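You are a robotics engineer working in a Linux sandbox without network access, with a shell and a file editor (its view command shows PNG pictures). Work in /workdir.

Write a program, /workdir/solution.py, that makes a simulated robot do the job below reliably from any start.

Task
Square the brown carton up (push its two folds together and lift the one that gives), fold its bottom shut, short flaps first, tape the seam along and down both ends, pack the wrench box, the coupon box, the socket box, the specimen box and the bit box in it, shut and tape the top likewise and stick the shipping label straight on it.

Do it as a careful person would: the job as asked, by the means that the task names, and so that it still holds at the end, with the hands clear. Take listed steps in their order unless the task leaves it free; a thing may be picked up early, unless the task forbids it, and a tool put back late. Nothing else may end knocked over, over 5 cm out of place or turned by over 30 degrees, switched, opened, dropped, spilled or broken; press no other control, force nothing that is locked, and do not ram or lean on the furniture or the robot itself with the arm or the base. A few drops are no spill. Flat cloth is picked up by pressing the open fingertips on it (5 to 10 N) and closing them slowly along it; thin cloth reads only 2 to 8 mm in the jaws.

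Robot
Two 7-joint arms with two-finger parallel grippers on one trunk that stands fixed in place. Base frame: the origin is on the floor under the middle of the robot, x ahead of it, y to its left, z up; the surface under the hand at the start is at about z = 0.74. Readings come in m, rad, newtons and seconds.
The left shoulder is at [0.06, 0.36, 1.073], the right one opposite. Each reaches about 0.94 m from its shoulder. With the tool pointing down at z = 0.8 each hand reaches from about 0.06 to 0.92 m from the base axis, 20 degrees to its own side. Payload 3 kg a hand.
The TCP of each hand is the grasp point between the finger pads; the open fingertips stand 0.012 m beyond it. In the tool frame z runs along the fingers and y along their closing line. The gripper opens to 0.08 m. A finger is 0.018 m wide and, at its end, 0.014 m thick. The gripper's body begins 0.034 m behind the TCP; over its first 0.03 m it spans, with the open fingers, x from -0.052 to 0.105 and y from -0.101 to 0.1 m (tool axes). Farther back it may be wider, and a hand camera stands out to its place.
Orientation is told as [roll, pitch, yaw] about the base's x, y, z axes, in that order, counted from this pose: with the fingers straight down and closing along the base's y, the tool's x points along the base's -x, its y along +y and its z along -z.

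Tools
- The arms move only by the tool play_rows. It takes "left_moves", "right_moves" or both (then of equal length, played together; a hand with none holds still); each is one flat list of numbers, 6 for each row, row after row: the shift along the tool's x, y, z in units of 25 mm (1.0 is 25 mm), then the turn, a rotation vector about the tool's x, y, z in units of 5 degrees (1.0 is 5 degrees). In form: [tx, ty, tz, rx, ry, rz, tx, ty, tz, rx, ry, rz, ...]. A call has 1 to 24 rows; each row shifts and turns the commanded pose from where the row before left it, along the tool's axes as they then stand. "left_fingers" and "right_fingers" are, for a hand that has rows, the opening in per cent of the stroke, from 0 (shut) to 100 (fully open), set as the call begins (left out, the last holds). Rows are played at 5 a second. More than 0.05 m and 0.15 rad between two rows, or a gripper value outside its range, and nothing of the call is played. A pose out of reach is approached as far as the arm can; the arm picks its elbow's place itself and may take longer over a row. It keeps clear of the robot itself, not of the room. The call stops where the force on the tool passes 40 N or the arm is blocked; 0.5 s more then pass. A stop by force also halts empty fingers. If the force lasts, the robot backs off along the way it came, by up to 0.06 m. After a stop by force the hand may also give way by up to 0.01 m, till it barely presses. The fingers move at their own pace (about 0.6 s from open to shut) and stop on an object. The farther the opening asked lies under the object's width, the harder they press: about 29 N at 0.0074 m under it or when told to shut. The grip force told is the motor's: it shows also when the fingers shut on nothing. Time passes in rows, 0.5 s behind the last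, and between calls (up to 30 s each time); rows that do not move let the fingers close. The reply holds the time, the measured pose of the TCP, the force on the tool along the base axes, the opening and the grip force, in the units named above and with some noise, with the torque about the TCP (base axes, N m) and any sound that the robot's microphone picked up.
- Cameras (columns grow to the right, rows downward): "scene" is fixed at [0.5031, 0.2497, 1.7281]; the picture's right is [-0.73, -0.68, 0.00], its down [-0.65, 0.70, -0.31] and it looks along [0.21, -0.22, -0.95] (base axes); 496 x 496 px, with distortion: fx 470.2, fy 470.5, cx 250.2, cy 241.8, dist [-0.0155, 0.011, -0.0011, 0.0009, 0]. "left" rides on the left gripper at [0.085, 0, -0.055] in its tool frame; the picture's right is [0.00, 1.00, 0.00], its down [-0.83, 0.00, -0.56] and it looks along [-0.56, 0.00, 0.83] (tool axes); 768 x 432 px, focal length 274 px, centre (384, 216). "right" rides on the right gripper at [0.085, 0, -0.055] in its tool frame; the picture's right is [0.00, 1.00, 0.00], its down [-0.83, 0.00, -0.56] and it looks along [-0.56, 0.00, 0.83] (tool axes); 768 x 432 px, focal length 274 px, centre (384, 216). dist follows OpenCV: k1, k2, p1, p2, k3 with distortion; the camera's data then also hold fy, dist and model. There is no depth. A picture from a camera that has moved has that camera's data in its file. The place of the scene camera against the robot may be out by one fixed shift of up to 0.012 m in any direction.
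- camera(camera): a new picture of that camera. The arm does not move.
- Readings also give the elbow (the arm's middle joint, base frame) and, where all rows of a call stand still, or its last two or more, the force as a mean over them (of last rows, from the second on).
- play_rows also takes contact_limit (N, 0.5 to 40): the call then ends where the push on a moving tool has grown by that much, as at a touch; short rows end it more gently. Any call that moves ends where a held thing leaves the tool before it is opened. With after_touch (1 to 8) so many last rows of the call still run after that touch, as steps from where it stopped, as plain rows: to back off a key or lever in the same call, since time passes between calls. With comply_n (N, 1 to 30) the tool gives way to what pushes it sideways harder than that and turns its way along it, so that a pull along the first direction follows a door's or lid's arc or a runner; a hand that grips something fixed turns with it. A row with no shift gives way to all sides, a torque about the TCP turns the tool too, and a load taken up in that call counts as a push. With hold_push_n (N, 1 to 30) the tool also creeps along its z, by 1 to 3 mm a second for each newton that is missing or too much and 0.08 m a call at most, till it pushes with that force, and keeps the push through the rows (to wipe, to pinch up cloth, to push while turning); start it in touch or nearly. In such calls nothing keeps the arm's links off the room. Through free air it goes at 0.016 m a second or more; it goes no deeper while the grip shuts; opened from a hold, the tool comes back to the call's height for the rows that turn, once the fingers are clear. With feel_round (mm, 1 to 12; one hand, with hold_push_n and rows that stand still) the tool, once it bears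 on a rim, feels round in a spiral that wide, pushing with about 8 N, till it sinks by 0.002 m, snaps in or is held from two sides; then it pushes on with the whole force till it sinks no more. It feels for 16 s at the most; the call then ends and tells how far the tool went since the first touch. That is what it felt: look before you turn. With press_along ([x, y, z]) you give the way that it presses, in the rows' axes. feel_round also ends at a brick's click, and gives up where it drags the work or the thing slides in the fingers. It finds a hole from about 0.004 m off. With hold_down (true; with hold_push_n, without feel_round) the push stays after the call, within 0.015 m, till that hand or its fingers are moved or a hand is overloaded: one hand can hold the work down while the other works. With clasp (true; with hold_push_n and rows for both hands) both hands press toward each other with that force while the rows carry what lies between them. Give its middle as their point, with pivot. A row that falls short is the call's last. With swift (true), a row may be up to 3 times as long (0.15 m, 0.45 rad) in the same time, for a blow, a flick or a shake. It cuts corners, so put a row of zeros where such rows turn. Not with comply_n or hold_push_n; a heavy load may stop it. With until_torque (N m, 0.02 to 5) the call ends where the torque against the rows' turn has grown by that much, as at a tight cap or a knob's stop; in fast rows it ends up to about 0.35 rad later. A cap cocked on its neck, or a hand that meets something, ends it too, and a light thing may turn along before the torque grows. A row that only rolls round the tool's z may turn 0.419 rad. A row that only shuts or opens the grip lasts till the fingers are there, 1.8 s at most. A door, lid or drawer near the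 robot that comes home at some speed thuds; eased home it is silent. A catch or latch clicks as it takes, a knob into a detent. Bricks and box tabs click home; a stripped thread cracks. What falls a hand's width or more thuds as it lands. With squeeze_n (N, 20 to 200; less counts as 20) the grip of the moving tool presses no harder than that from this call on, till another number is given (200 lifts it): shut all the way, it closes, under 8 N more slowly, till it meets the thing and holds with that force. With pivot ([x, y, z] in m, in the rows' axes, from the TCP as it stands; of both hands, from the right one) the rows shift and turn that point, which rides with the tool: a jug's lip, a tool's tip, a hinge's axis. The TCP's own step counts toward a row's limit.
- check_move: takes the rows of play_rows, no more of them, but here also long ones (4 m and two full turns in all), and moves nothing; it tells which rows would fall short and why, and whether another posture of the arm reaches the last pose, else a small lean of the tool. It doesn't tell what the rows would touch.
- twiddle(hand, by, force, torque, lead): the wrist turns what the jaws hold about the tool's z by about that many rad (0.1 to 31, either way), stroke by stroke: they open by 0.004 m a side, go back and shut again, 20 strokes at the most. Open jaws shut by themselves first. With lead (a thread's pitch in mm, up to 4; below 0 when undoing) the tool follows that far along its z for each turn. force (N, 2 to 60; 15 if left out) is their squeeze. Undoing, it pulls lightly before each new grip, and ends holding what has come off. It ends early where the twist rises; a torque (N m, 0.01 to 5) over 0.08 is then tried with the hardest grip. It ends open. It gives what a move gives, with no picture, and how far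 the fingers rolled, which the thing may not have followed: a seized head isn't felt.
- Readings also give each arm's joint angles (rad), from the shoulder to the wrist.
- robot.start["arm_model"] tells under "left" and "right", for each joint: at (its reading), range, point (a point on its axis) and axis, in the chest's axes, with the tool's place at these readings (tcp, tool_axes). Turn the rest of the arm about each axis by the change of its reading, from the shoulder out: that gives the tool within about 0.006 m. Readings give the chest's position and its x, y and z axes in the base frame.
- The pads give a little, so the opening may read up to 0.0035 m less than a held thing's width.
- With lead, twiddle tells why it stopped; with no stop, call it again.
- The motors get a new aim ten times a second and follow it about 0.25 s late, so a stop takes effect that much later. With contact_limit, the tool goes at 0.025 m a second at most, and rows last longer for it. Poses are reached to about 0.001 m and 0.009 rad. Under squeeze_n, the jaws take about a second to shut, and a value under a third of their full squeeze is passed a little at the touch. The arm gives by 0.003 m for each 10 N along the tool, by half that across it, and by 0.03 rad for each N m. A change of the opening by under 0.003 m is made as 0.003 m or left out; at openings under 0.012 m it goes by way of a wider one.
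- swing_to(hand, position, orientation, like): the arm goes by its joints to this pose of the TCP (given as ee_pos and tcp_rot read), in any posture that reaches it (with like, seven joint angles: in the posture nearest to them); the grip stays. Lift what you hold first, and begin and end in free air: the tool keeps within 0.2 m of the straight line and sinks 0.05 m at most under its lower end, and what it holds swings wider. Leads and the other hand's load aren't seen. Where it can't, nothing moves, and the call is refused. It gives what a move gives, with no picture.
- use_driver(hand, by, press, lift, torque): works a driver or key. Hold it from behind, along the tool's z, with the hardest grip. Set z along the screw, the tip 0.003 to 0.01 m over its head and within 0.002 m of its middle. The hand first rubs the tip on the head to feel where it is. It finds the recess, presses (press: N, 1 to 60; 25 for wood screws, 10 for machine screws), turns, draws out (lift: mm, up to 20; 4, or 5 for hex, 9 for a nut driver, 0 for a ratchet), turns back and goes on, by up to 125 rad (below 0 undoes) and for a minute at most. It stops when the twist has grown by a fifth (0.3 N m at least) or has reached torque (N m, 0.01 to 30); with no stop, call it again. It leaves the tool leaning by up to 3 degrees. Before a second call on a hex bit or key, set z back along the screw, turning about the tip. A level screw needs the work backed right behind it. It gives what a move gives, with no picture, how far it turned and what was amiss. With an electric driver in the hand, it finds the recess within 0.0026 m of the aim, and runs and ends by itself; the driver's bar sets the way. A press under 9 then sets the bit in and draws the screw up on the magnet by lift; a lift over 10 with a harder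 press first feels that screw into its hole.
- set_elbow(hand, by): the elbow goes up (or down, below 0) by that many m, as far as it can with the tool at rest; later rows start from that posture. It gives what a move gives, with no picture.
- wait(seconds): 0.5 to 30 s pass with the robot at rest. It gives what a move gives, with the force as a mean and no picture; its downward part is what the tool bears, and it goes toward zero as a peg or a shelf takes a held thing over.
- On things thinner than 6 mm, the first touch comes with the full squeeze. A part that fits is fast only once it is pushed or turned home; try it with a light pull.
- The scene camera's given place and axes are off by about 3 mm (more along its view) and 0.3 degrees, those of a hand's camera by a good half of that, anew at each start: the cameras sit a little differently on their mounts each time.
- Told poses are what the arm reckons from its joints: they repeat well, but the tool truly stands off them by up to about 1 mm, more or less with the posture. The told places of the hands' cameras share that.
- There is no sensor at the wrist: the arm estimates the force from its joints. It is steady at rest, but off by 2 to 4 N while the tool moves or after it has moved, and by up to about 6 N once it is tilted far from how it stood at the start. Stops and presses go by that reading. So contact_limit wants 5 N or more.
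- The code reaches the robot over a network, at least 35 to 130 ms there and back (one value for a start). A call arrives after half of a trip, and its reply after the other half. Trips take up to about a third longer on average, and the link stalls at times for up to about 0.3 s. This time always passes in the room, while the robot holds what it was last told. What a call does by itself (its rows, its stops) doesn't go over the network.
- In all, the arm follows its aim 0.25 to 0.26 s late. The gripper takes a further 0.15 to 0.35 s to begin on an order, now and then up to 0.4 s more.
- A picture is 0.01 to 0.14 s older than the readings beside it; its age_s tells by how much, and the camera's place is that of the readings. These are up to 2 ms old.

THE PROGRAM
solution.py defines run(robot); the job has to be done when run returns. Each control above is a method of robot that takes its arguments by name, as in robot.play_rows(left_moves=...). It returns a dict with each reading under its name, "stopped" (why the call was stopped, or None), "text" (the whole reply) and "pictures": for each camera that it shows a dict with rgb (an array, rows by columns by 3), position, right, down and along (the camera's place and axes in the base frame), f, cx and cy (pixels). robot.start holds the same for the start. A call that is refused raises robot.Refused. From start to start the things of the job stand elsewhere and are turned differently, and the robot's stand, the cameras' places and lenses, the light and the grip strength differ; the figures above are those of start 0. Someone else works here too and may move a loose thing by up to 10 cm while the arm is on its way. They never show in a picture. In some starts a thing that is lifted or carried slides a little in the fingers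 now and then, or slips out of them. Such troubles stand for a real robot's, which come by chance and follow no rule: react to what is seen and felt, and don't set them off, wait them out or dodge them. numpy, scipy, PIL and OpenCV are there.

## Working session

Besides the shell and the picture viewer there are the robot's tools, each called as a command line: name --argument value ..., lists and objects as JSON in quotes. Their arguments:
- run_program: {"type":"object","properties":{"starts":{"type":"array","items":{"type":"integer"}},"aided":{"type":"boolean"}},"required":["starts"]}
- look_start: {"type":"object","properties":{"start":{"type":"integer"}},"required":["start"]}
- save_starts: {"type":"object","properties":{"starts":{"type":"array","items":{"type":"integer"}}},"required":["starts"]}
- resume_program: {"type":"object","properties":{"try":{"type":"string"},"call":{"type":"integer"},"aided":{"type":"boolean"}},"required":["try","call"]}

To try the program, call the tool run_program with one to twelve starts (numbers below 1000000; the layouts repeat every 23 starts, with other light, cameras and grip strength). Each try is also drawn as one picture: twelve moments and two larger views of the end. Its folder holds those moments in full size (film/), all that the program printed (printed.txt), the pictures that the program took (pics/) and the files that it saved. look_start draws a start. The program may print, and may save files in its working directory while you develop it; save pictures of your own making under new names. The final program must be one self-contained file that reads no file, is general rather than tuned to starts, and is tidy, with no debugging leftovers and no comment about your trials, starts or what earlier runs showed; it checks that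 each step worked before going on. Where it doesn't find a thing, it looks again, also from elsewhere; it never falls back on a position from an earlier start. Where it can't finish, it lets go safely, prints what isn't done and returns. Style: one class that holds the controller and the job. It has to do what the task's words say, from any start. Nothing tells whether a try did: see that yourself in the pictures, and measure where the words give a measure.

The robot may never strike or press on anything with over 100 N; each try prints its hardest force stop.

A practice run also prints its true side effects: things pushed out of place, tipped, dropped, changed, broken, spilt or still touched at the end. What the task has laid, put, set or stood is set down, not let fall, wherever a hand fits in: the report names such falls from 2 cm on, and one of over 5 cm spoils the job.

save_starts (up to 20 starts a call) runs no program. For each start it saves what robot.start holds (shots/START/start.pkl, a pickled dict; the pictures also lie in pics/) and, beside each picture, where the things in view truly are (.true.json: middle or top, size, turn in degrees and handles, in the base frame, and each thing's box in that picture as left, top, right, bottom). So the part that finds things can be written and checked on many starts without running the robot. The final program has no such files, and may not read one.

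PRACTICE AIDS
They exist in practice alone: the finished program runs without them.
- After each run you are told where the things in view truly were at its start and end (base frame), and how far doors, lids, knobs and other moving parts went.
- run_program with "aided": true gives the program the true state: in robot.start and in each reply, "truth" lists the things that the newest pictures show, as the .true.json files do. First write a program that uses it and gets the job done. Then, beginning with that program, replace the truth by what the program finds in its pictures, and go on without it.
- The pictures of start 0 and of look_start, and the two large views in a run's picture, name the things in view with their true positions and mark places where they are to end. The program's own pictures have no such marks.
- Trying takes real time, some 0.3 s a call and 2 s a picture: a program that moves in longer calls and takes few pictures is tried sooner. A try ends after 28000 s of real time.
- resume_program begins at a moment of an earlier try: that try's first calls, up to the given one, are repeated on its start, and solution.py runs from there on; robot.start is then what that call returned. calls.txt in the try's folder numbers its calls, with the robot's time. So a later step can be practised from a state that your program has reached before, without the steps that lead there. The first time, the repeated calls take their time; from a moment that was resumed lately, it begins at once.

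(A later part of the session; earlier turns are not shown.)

View /workdir/tmp/end_117.png

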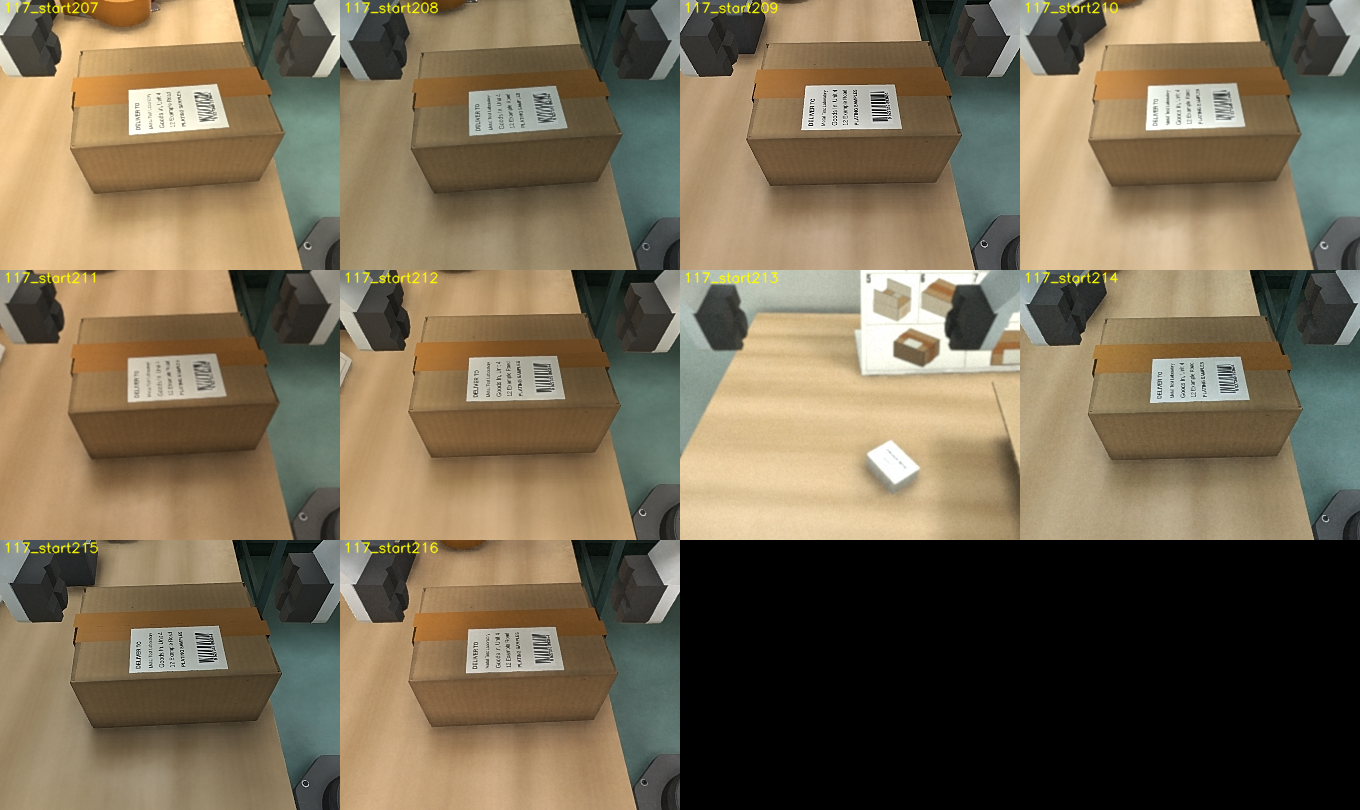

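View /workdir/tmp/pack_117.png

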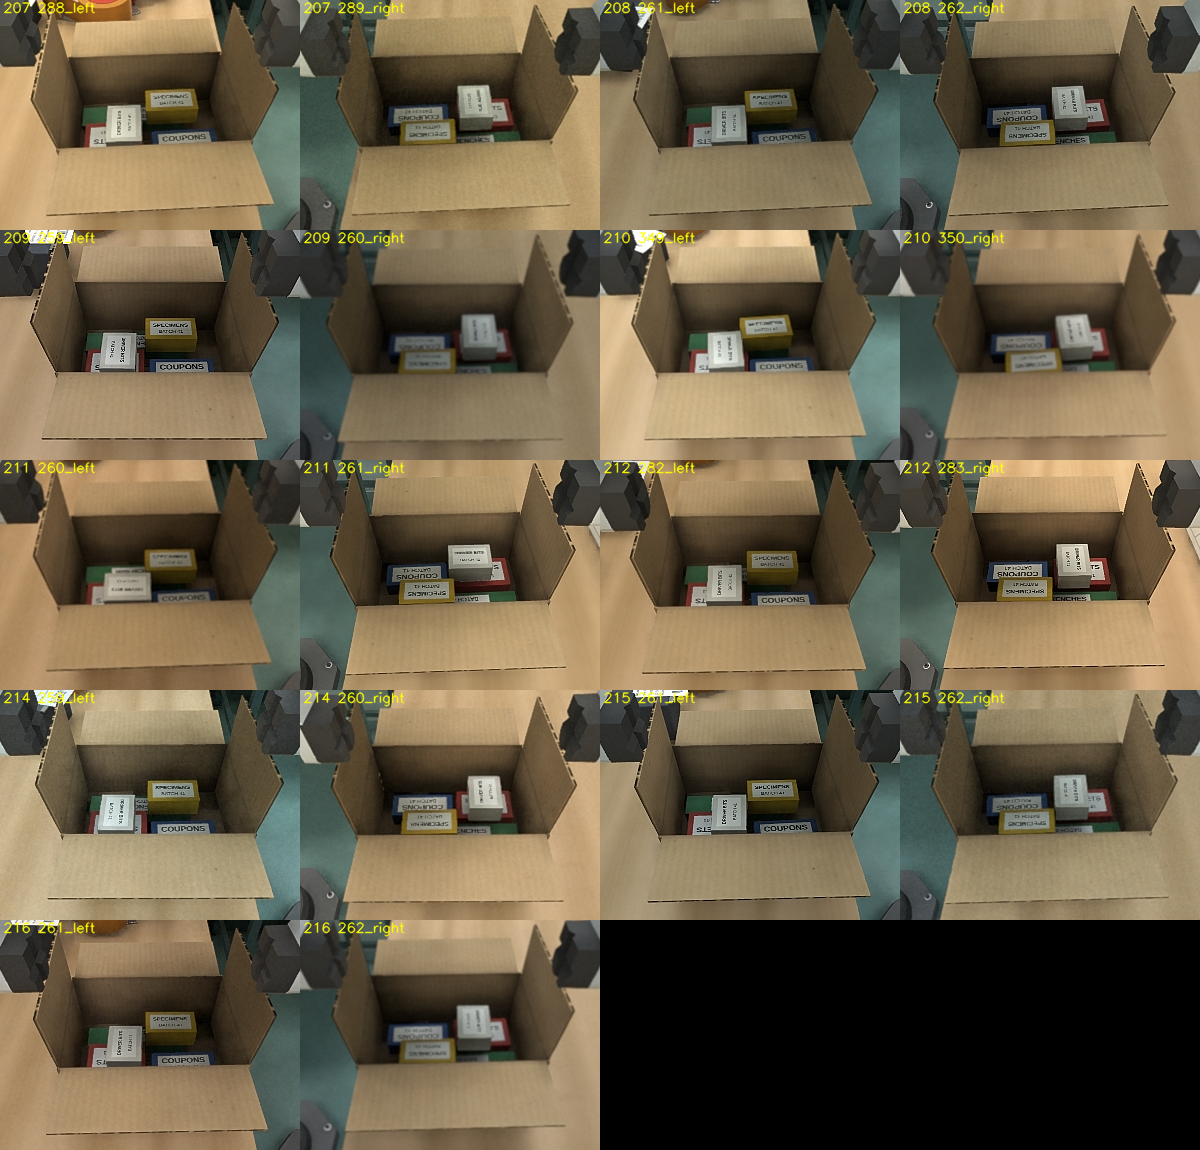

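View /workdir/runs/117_start213/film.png

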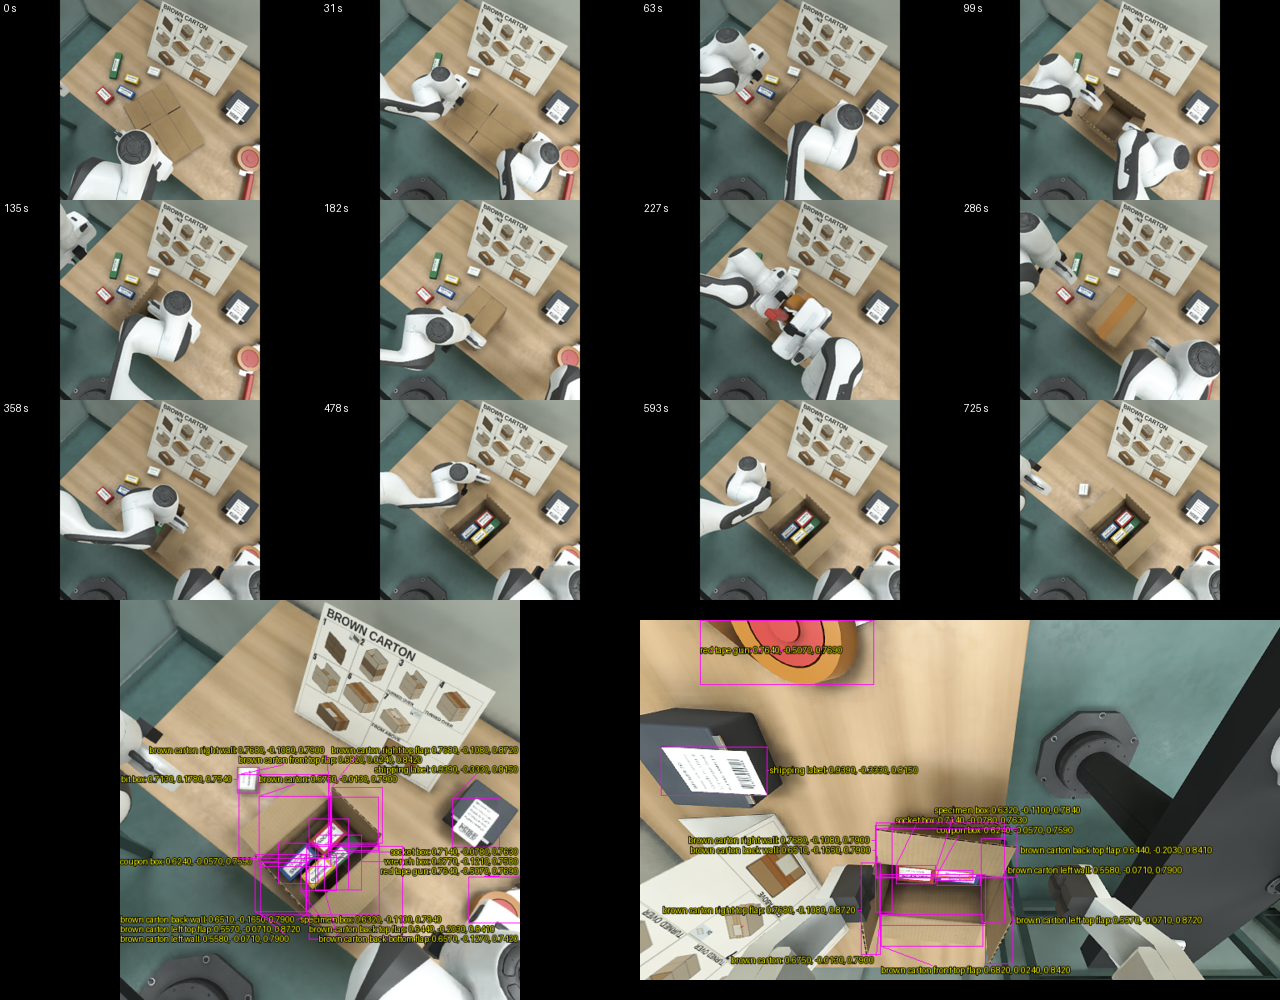

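View /workdir/tmp/bottom_117.png

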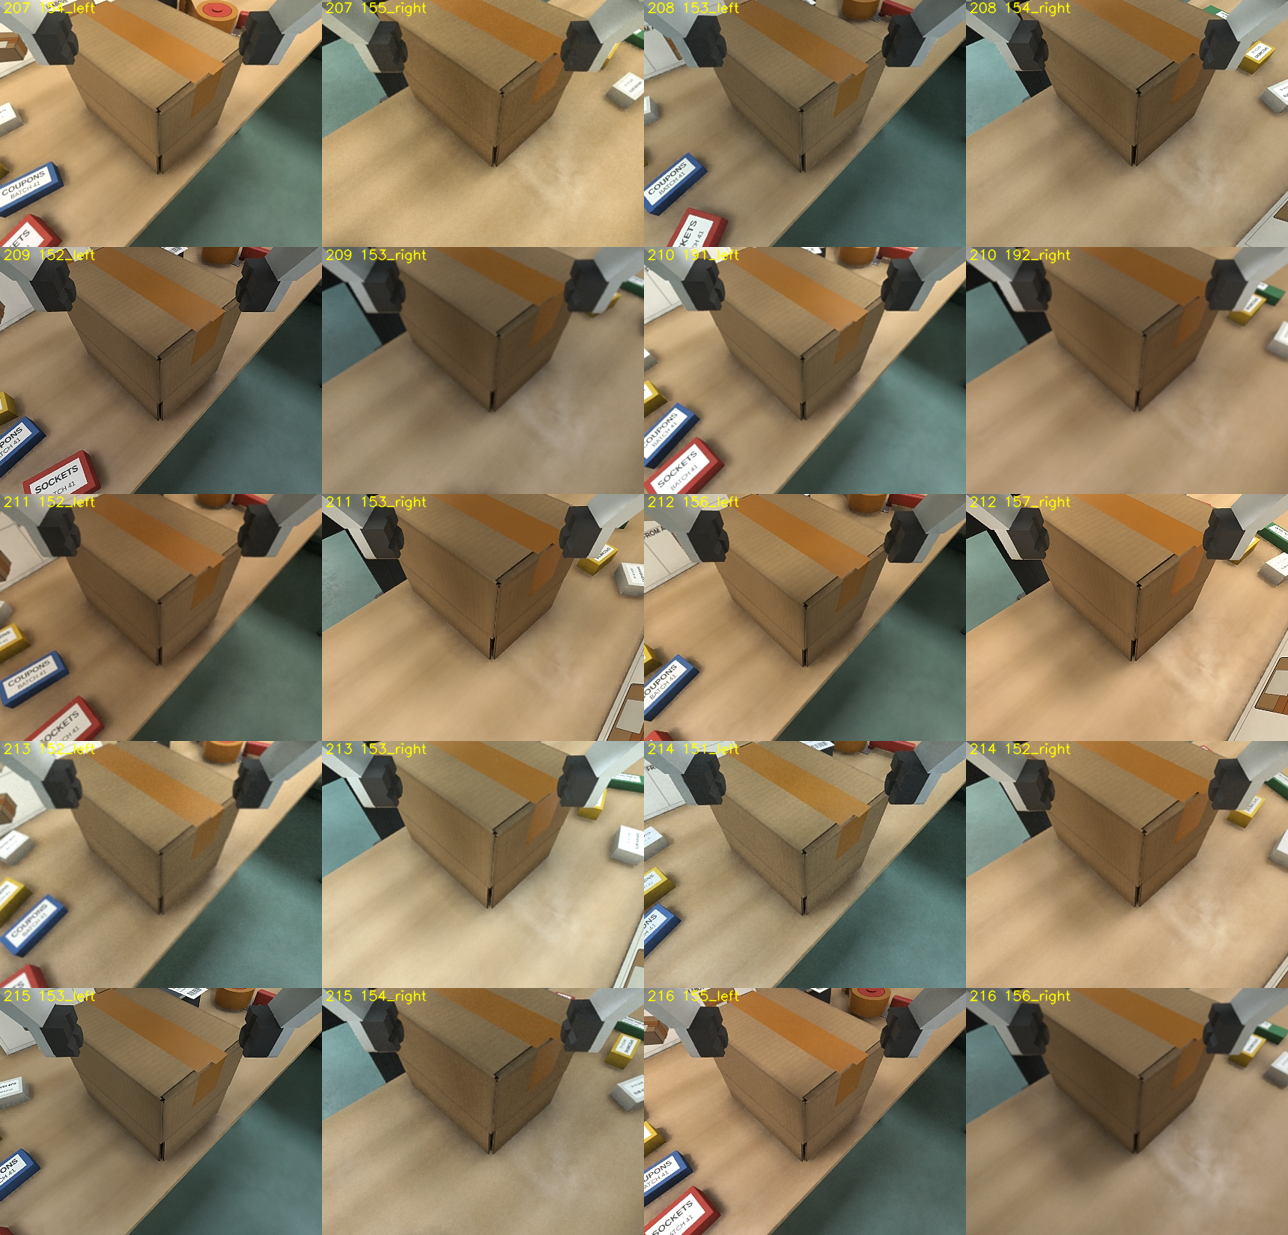

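View /workdir/tmp/top_117.png

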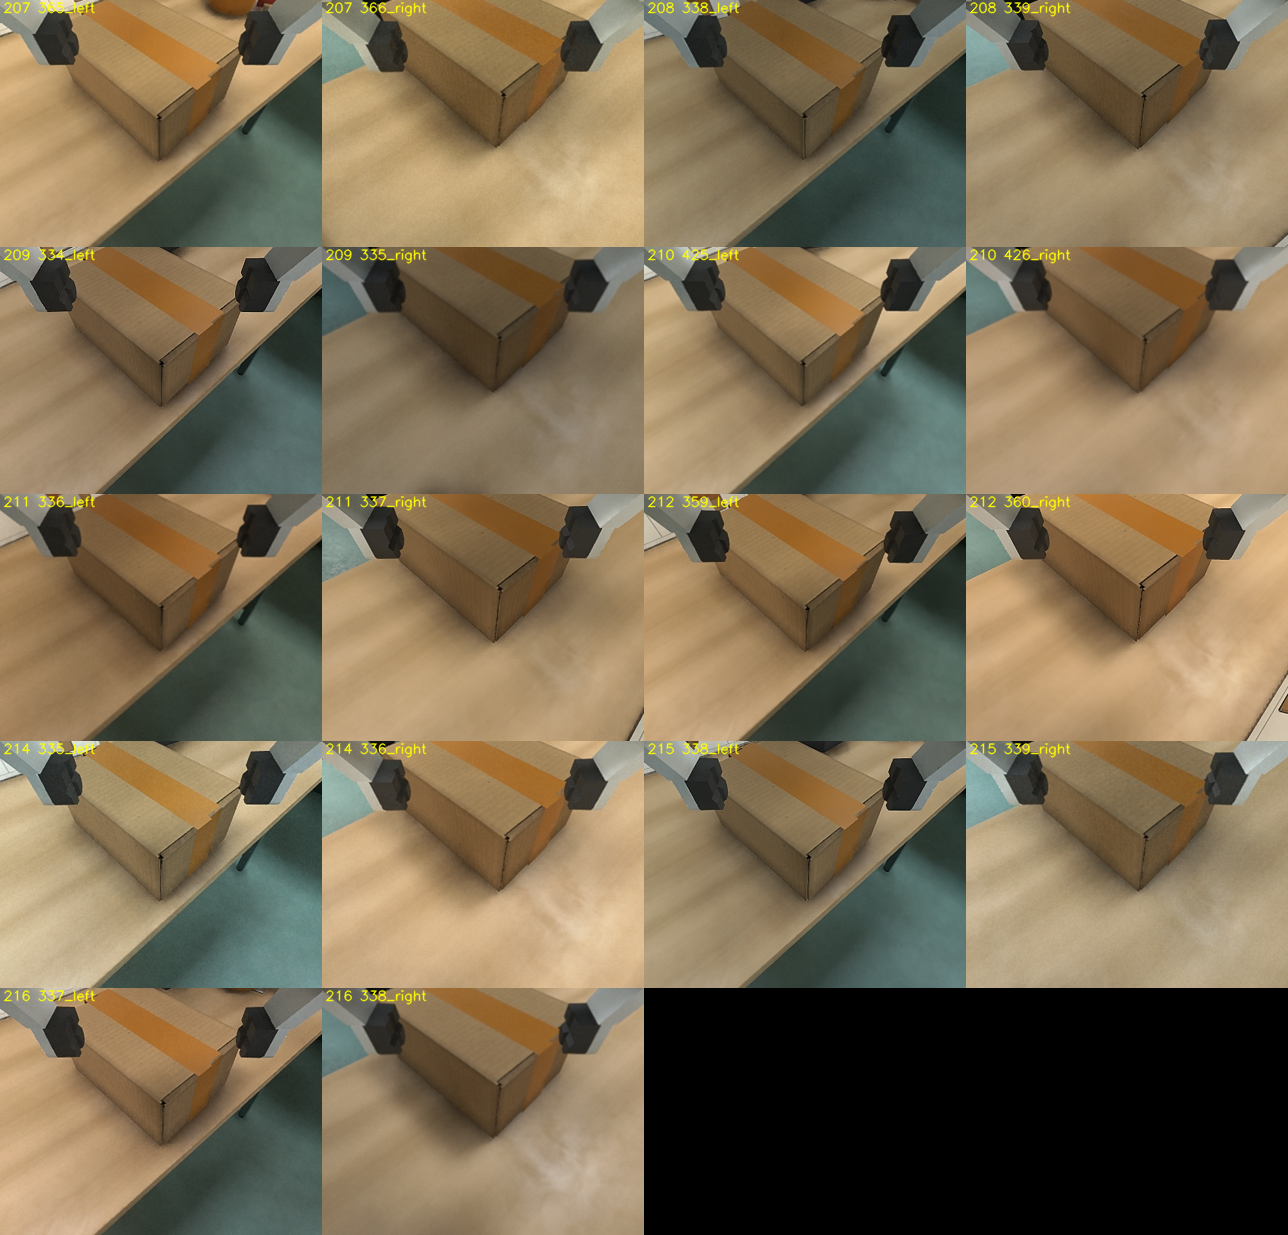

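```bash
cd /workdir && cmp solution.py tmp/solution_117.py && grep -c "class Dev\|truth\|open(" solution.py; tail -3 solution.py
```

```text
0

def run(robot):
    Packer(robot).do_job()
```

```bash
cd /workdir && cmp solution.py tmp/solution_117.py && echo identical && python3 -m py_compile solution.py && echo compiles && wc -l solution.py && grep -nE "truth|open\(|pickle|imwrite|imread" solution.py | head
```

```text
identical
compiles
1694 solution.py
```

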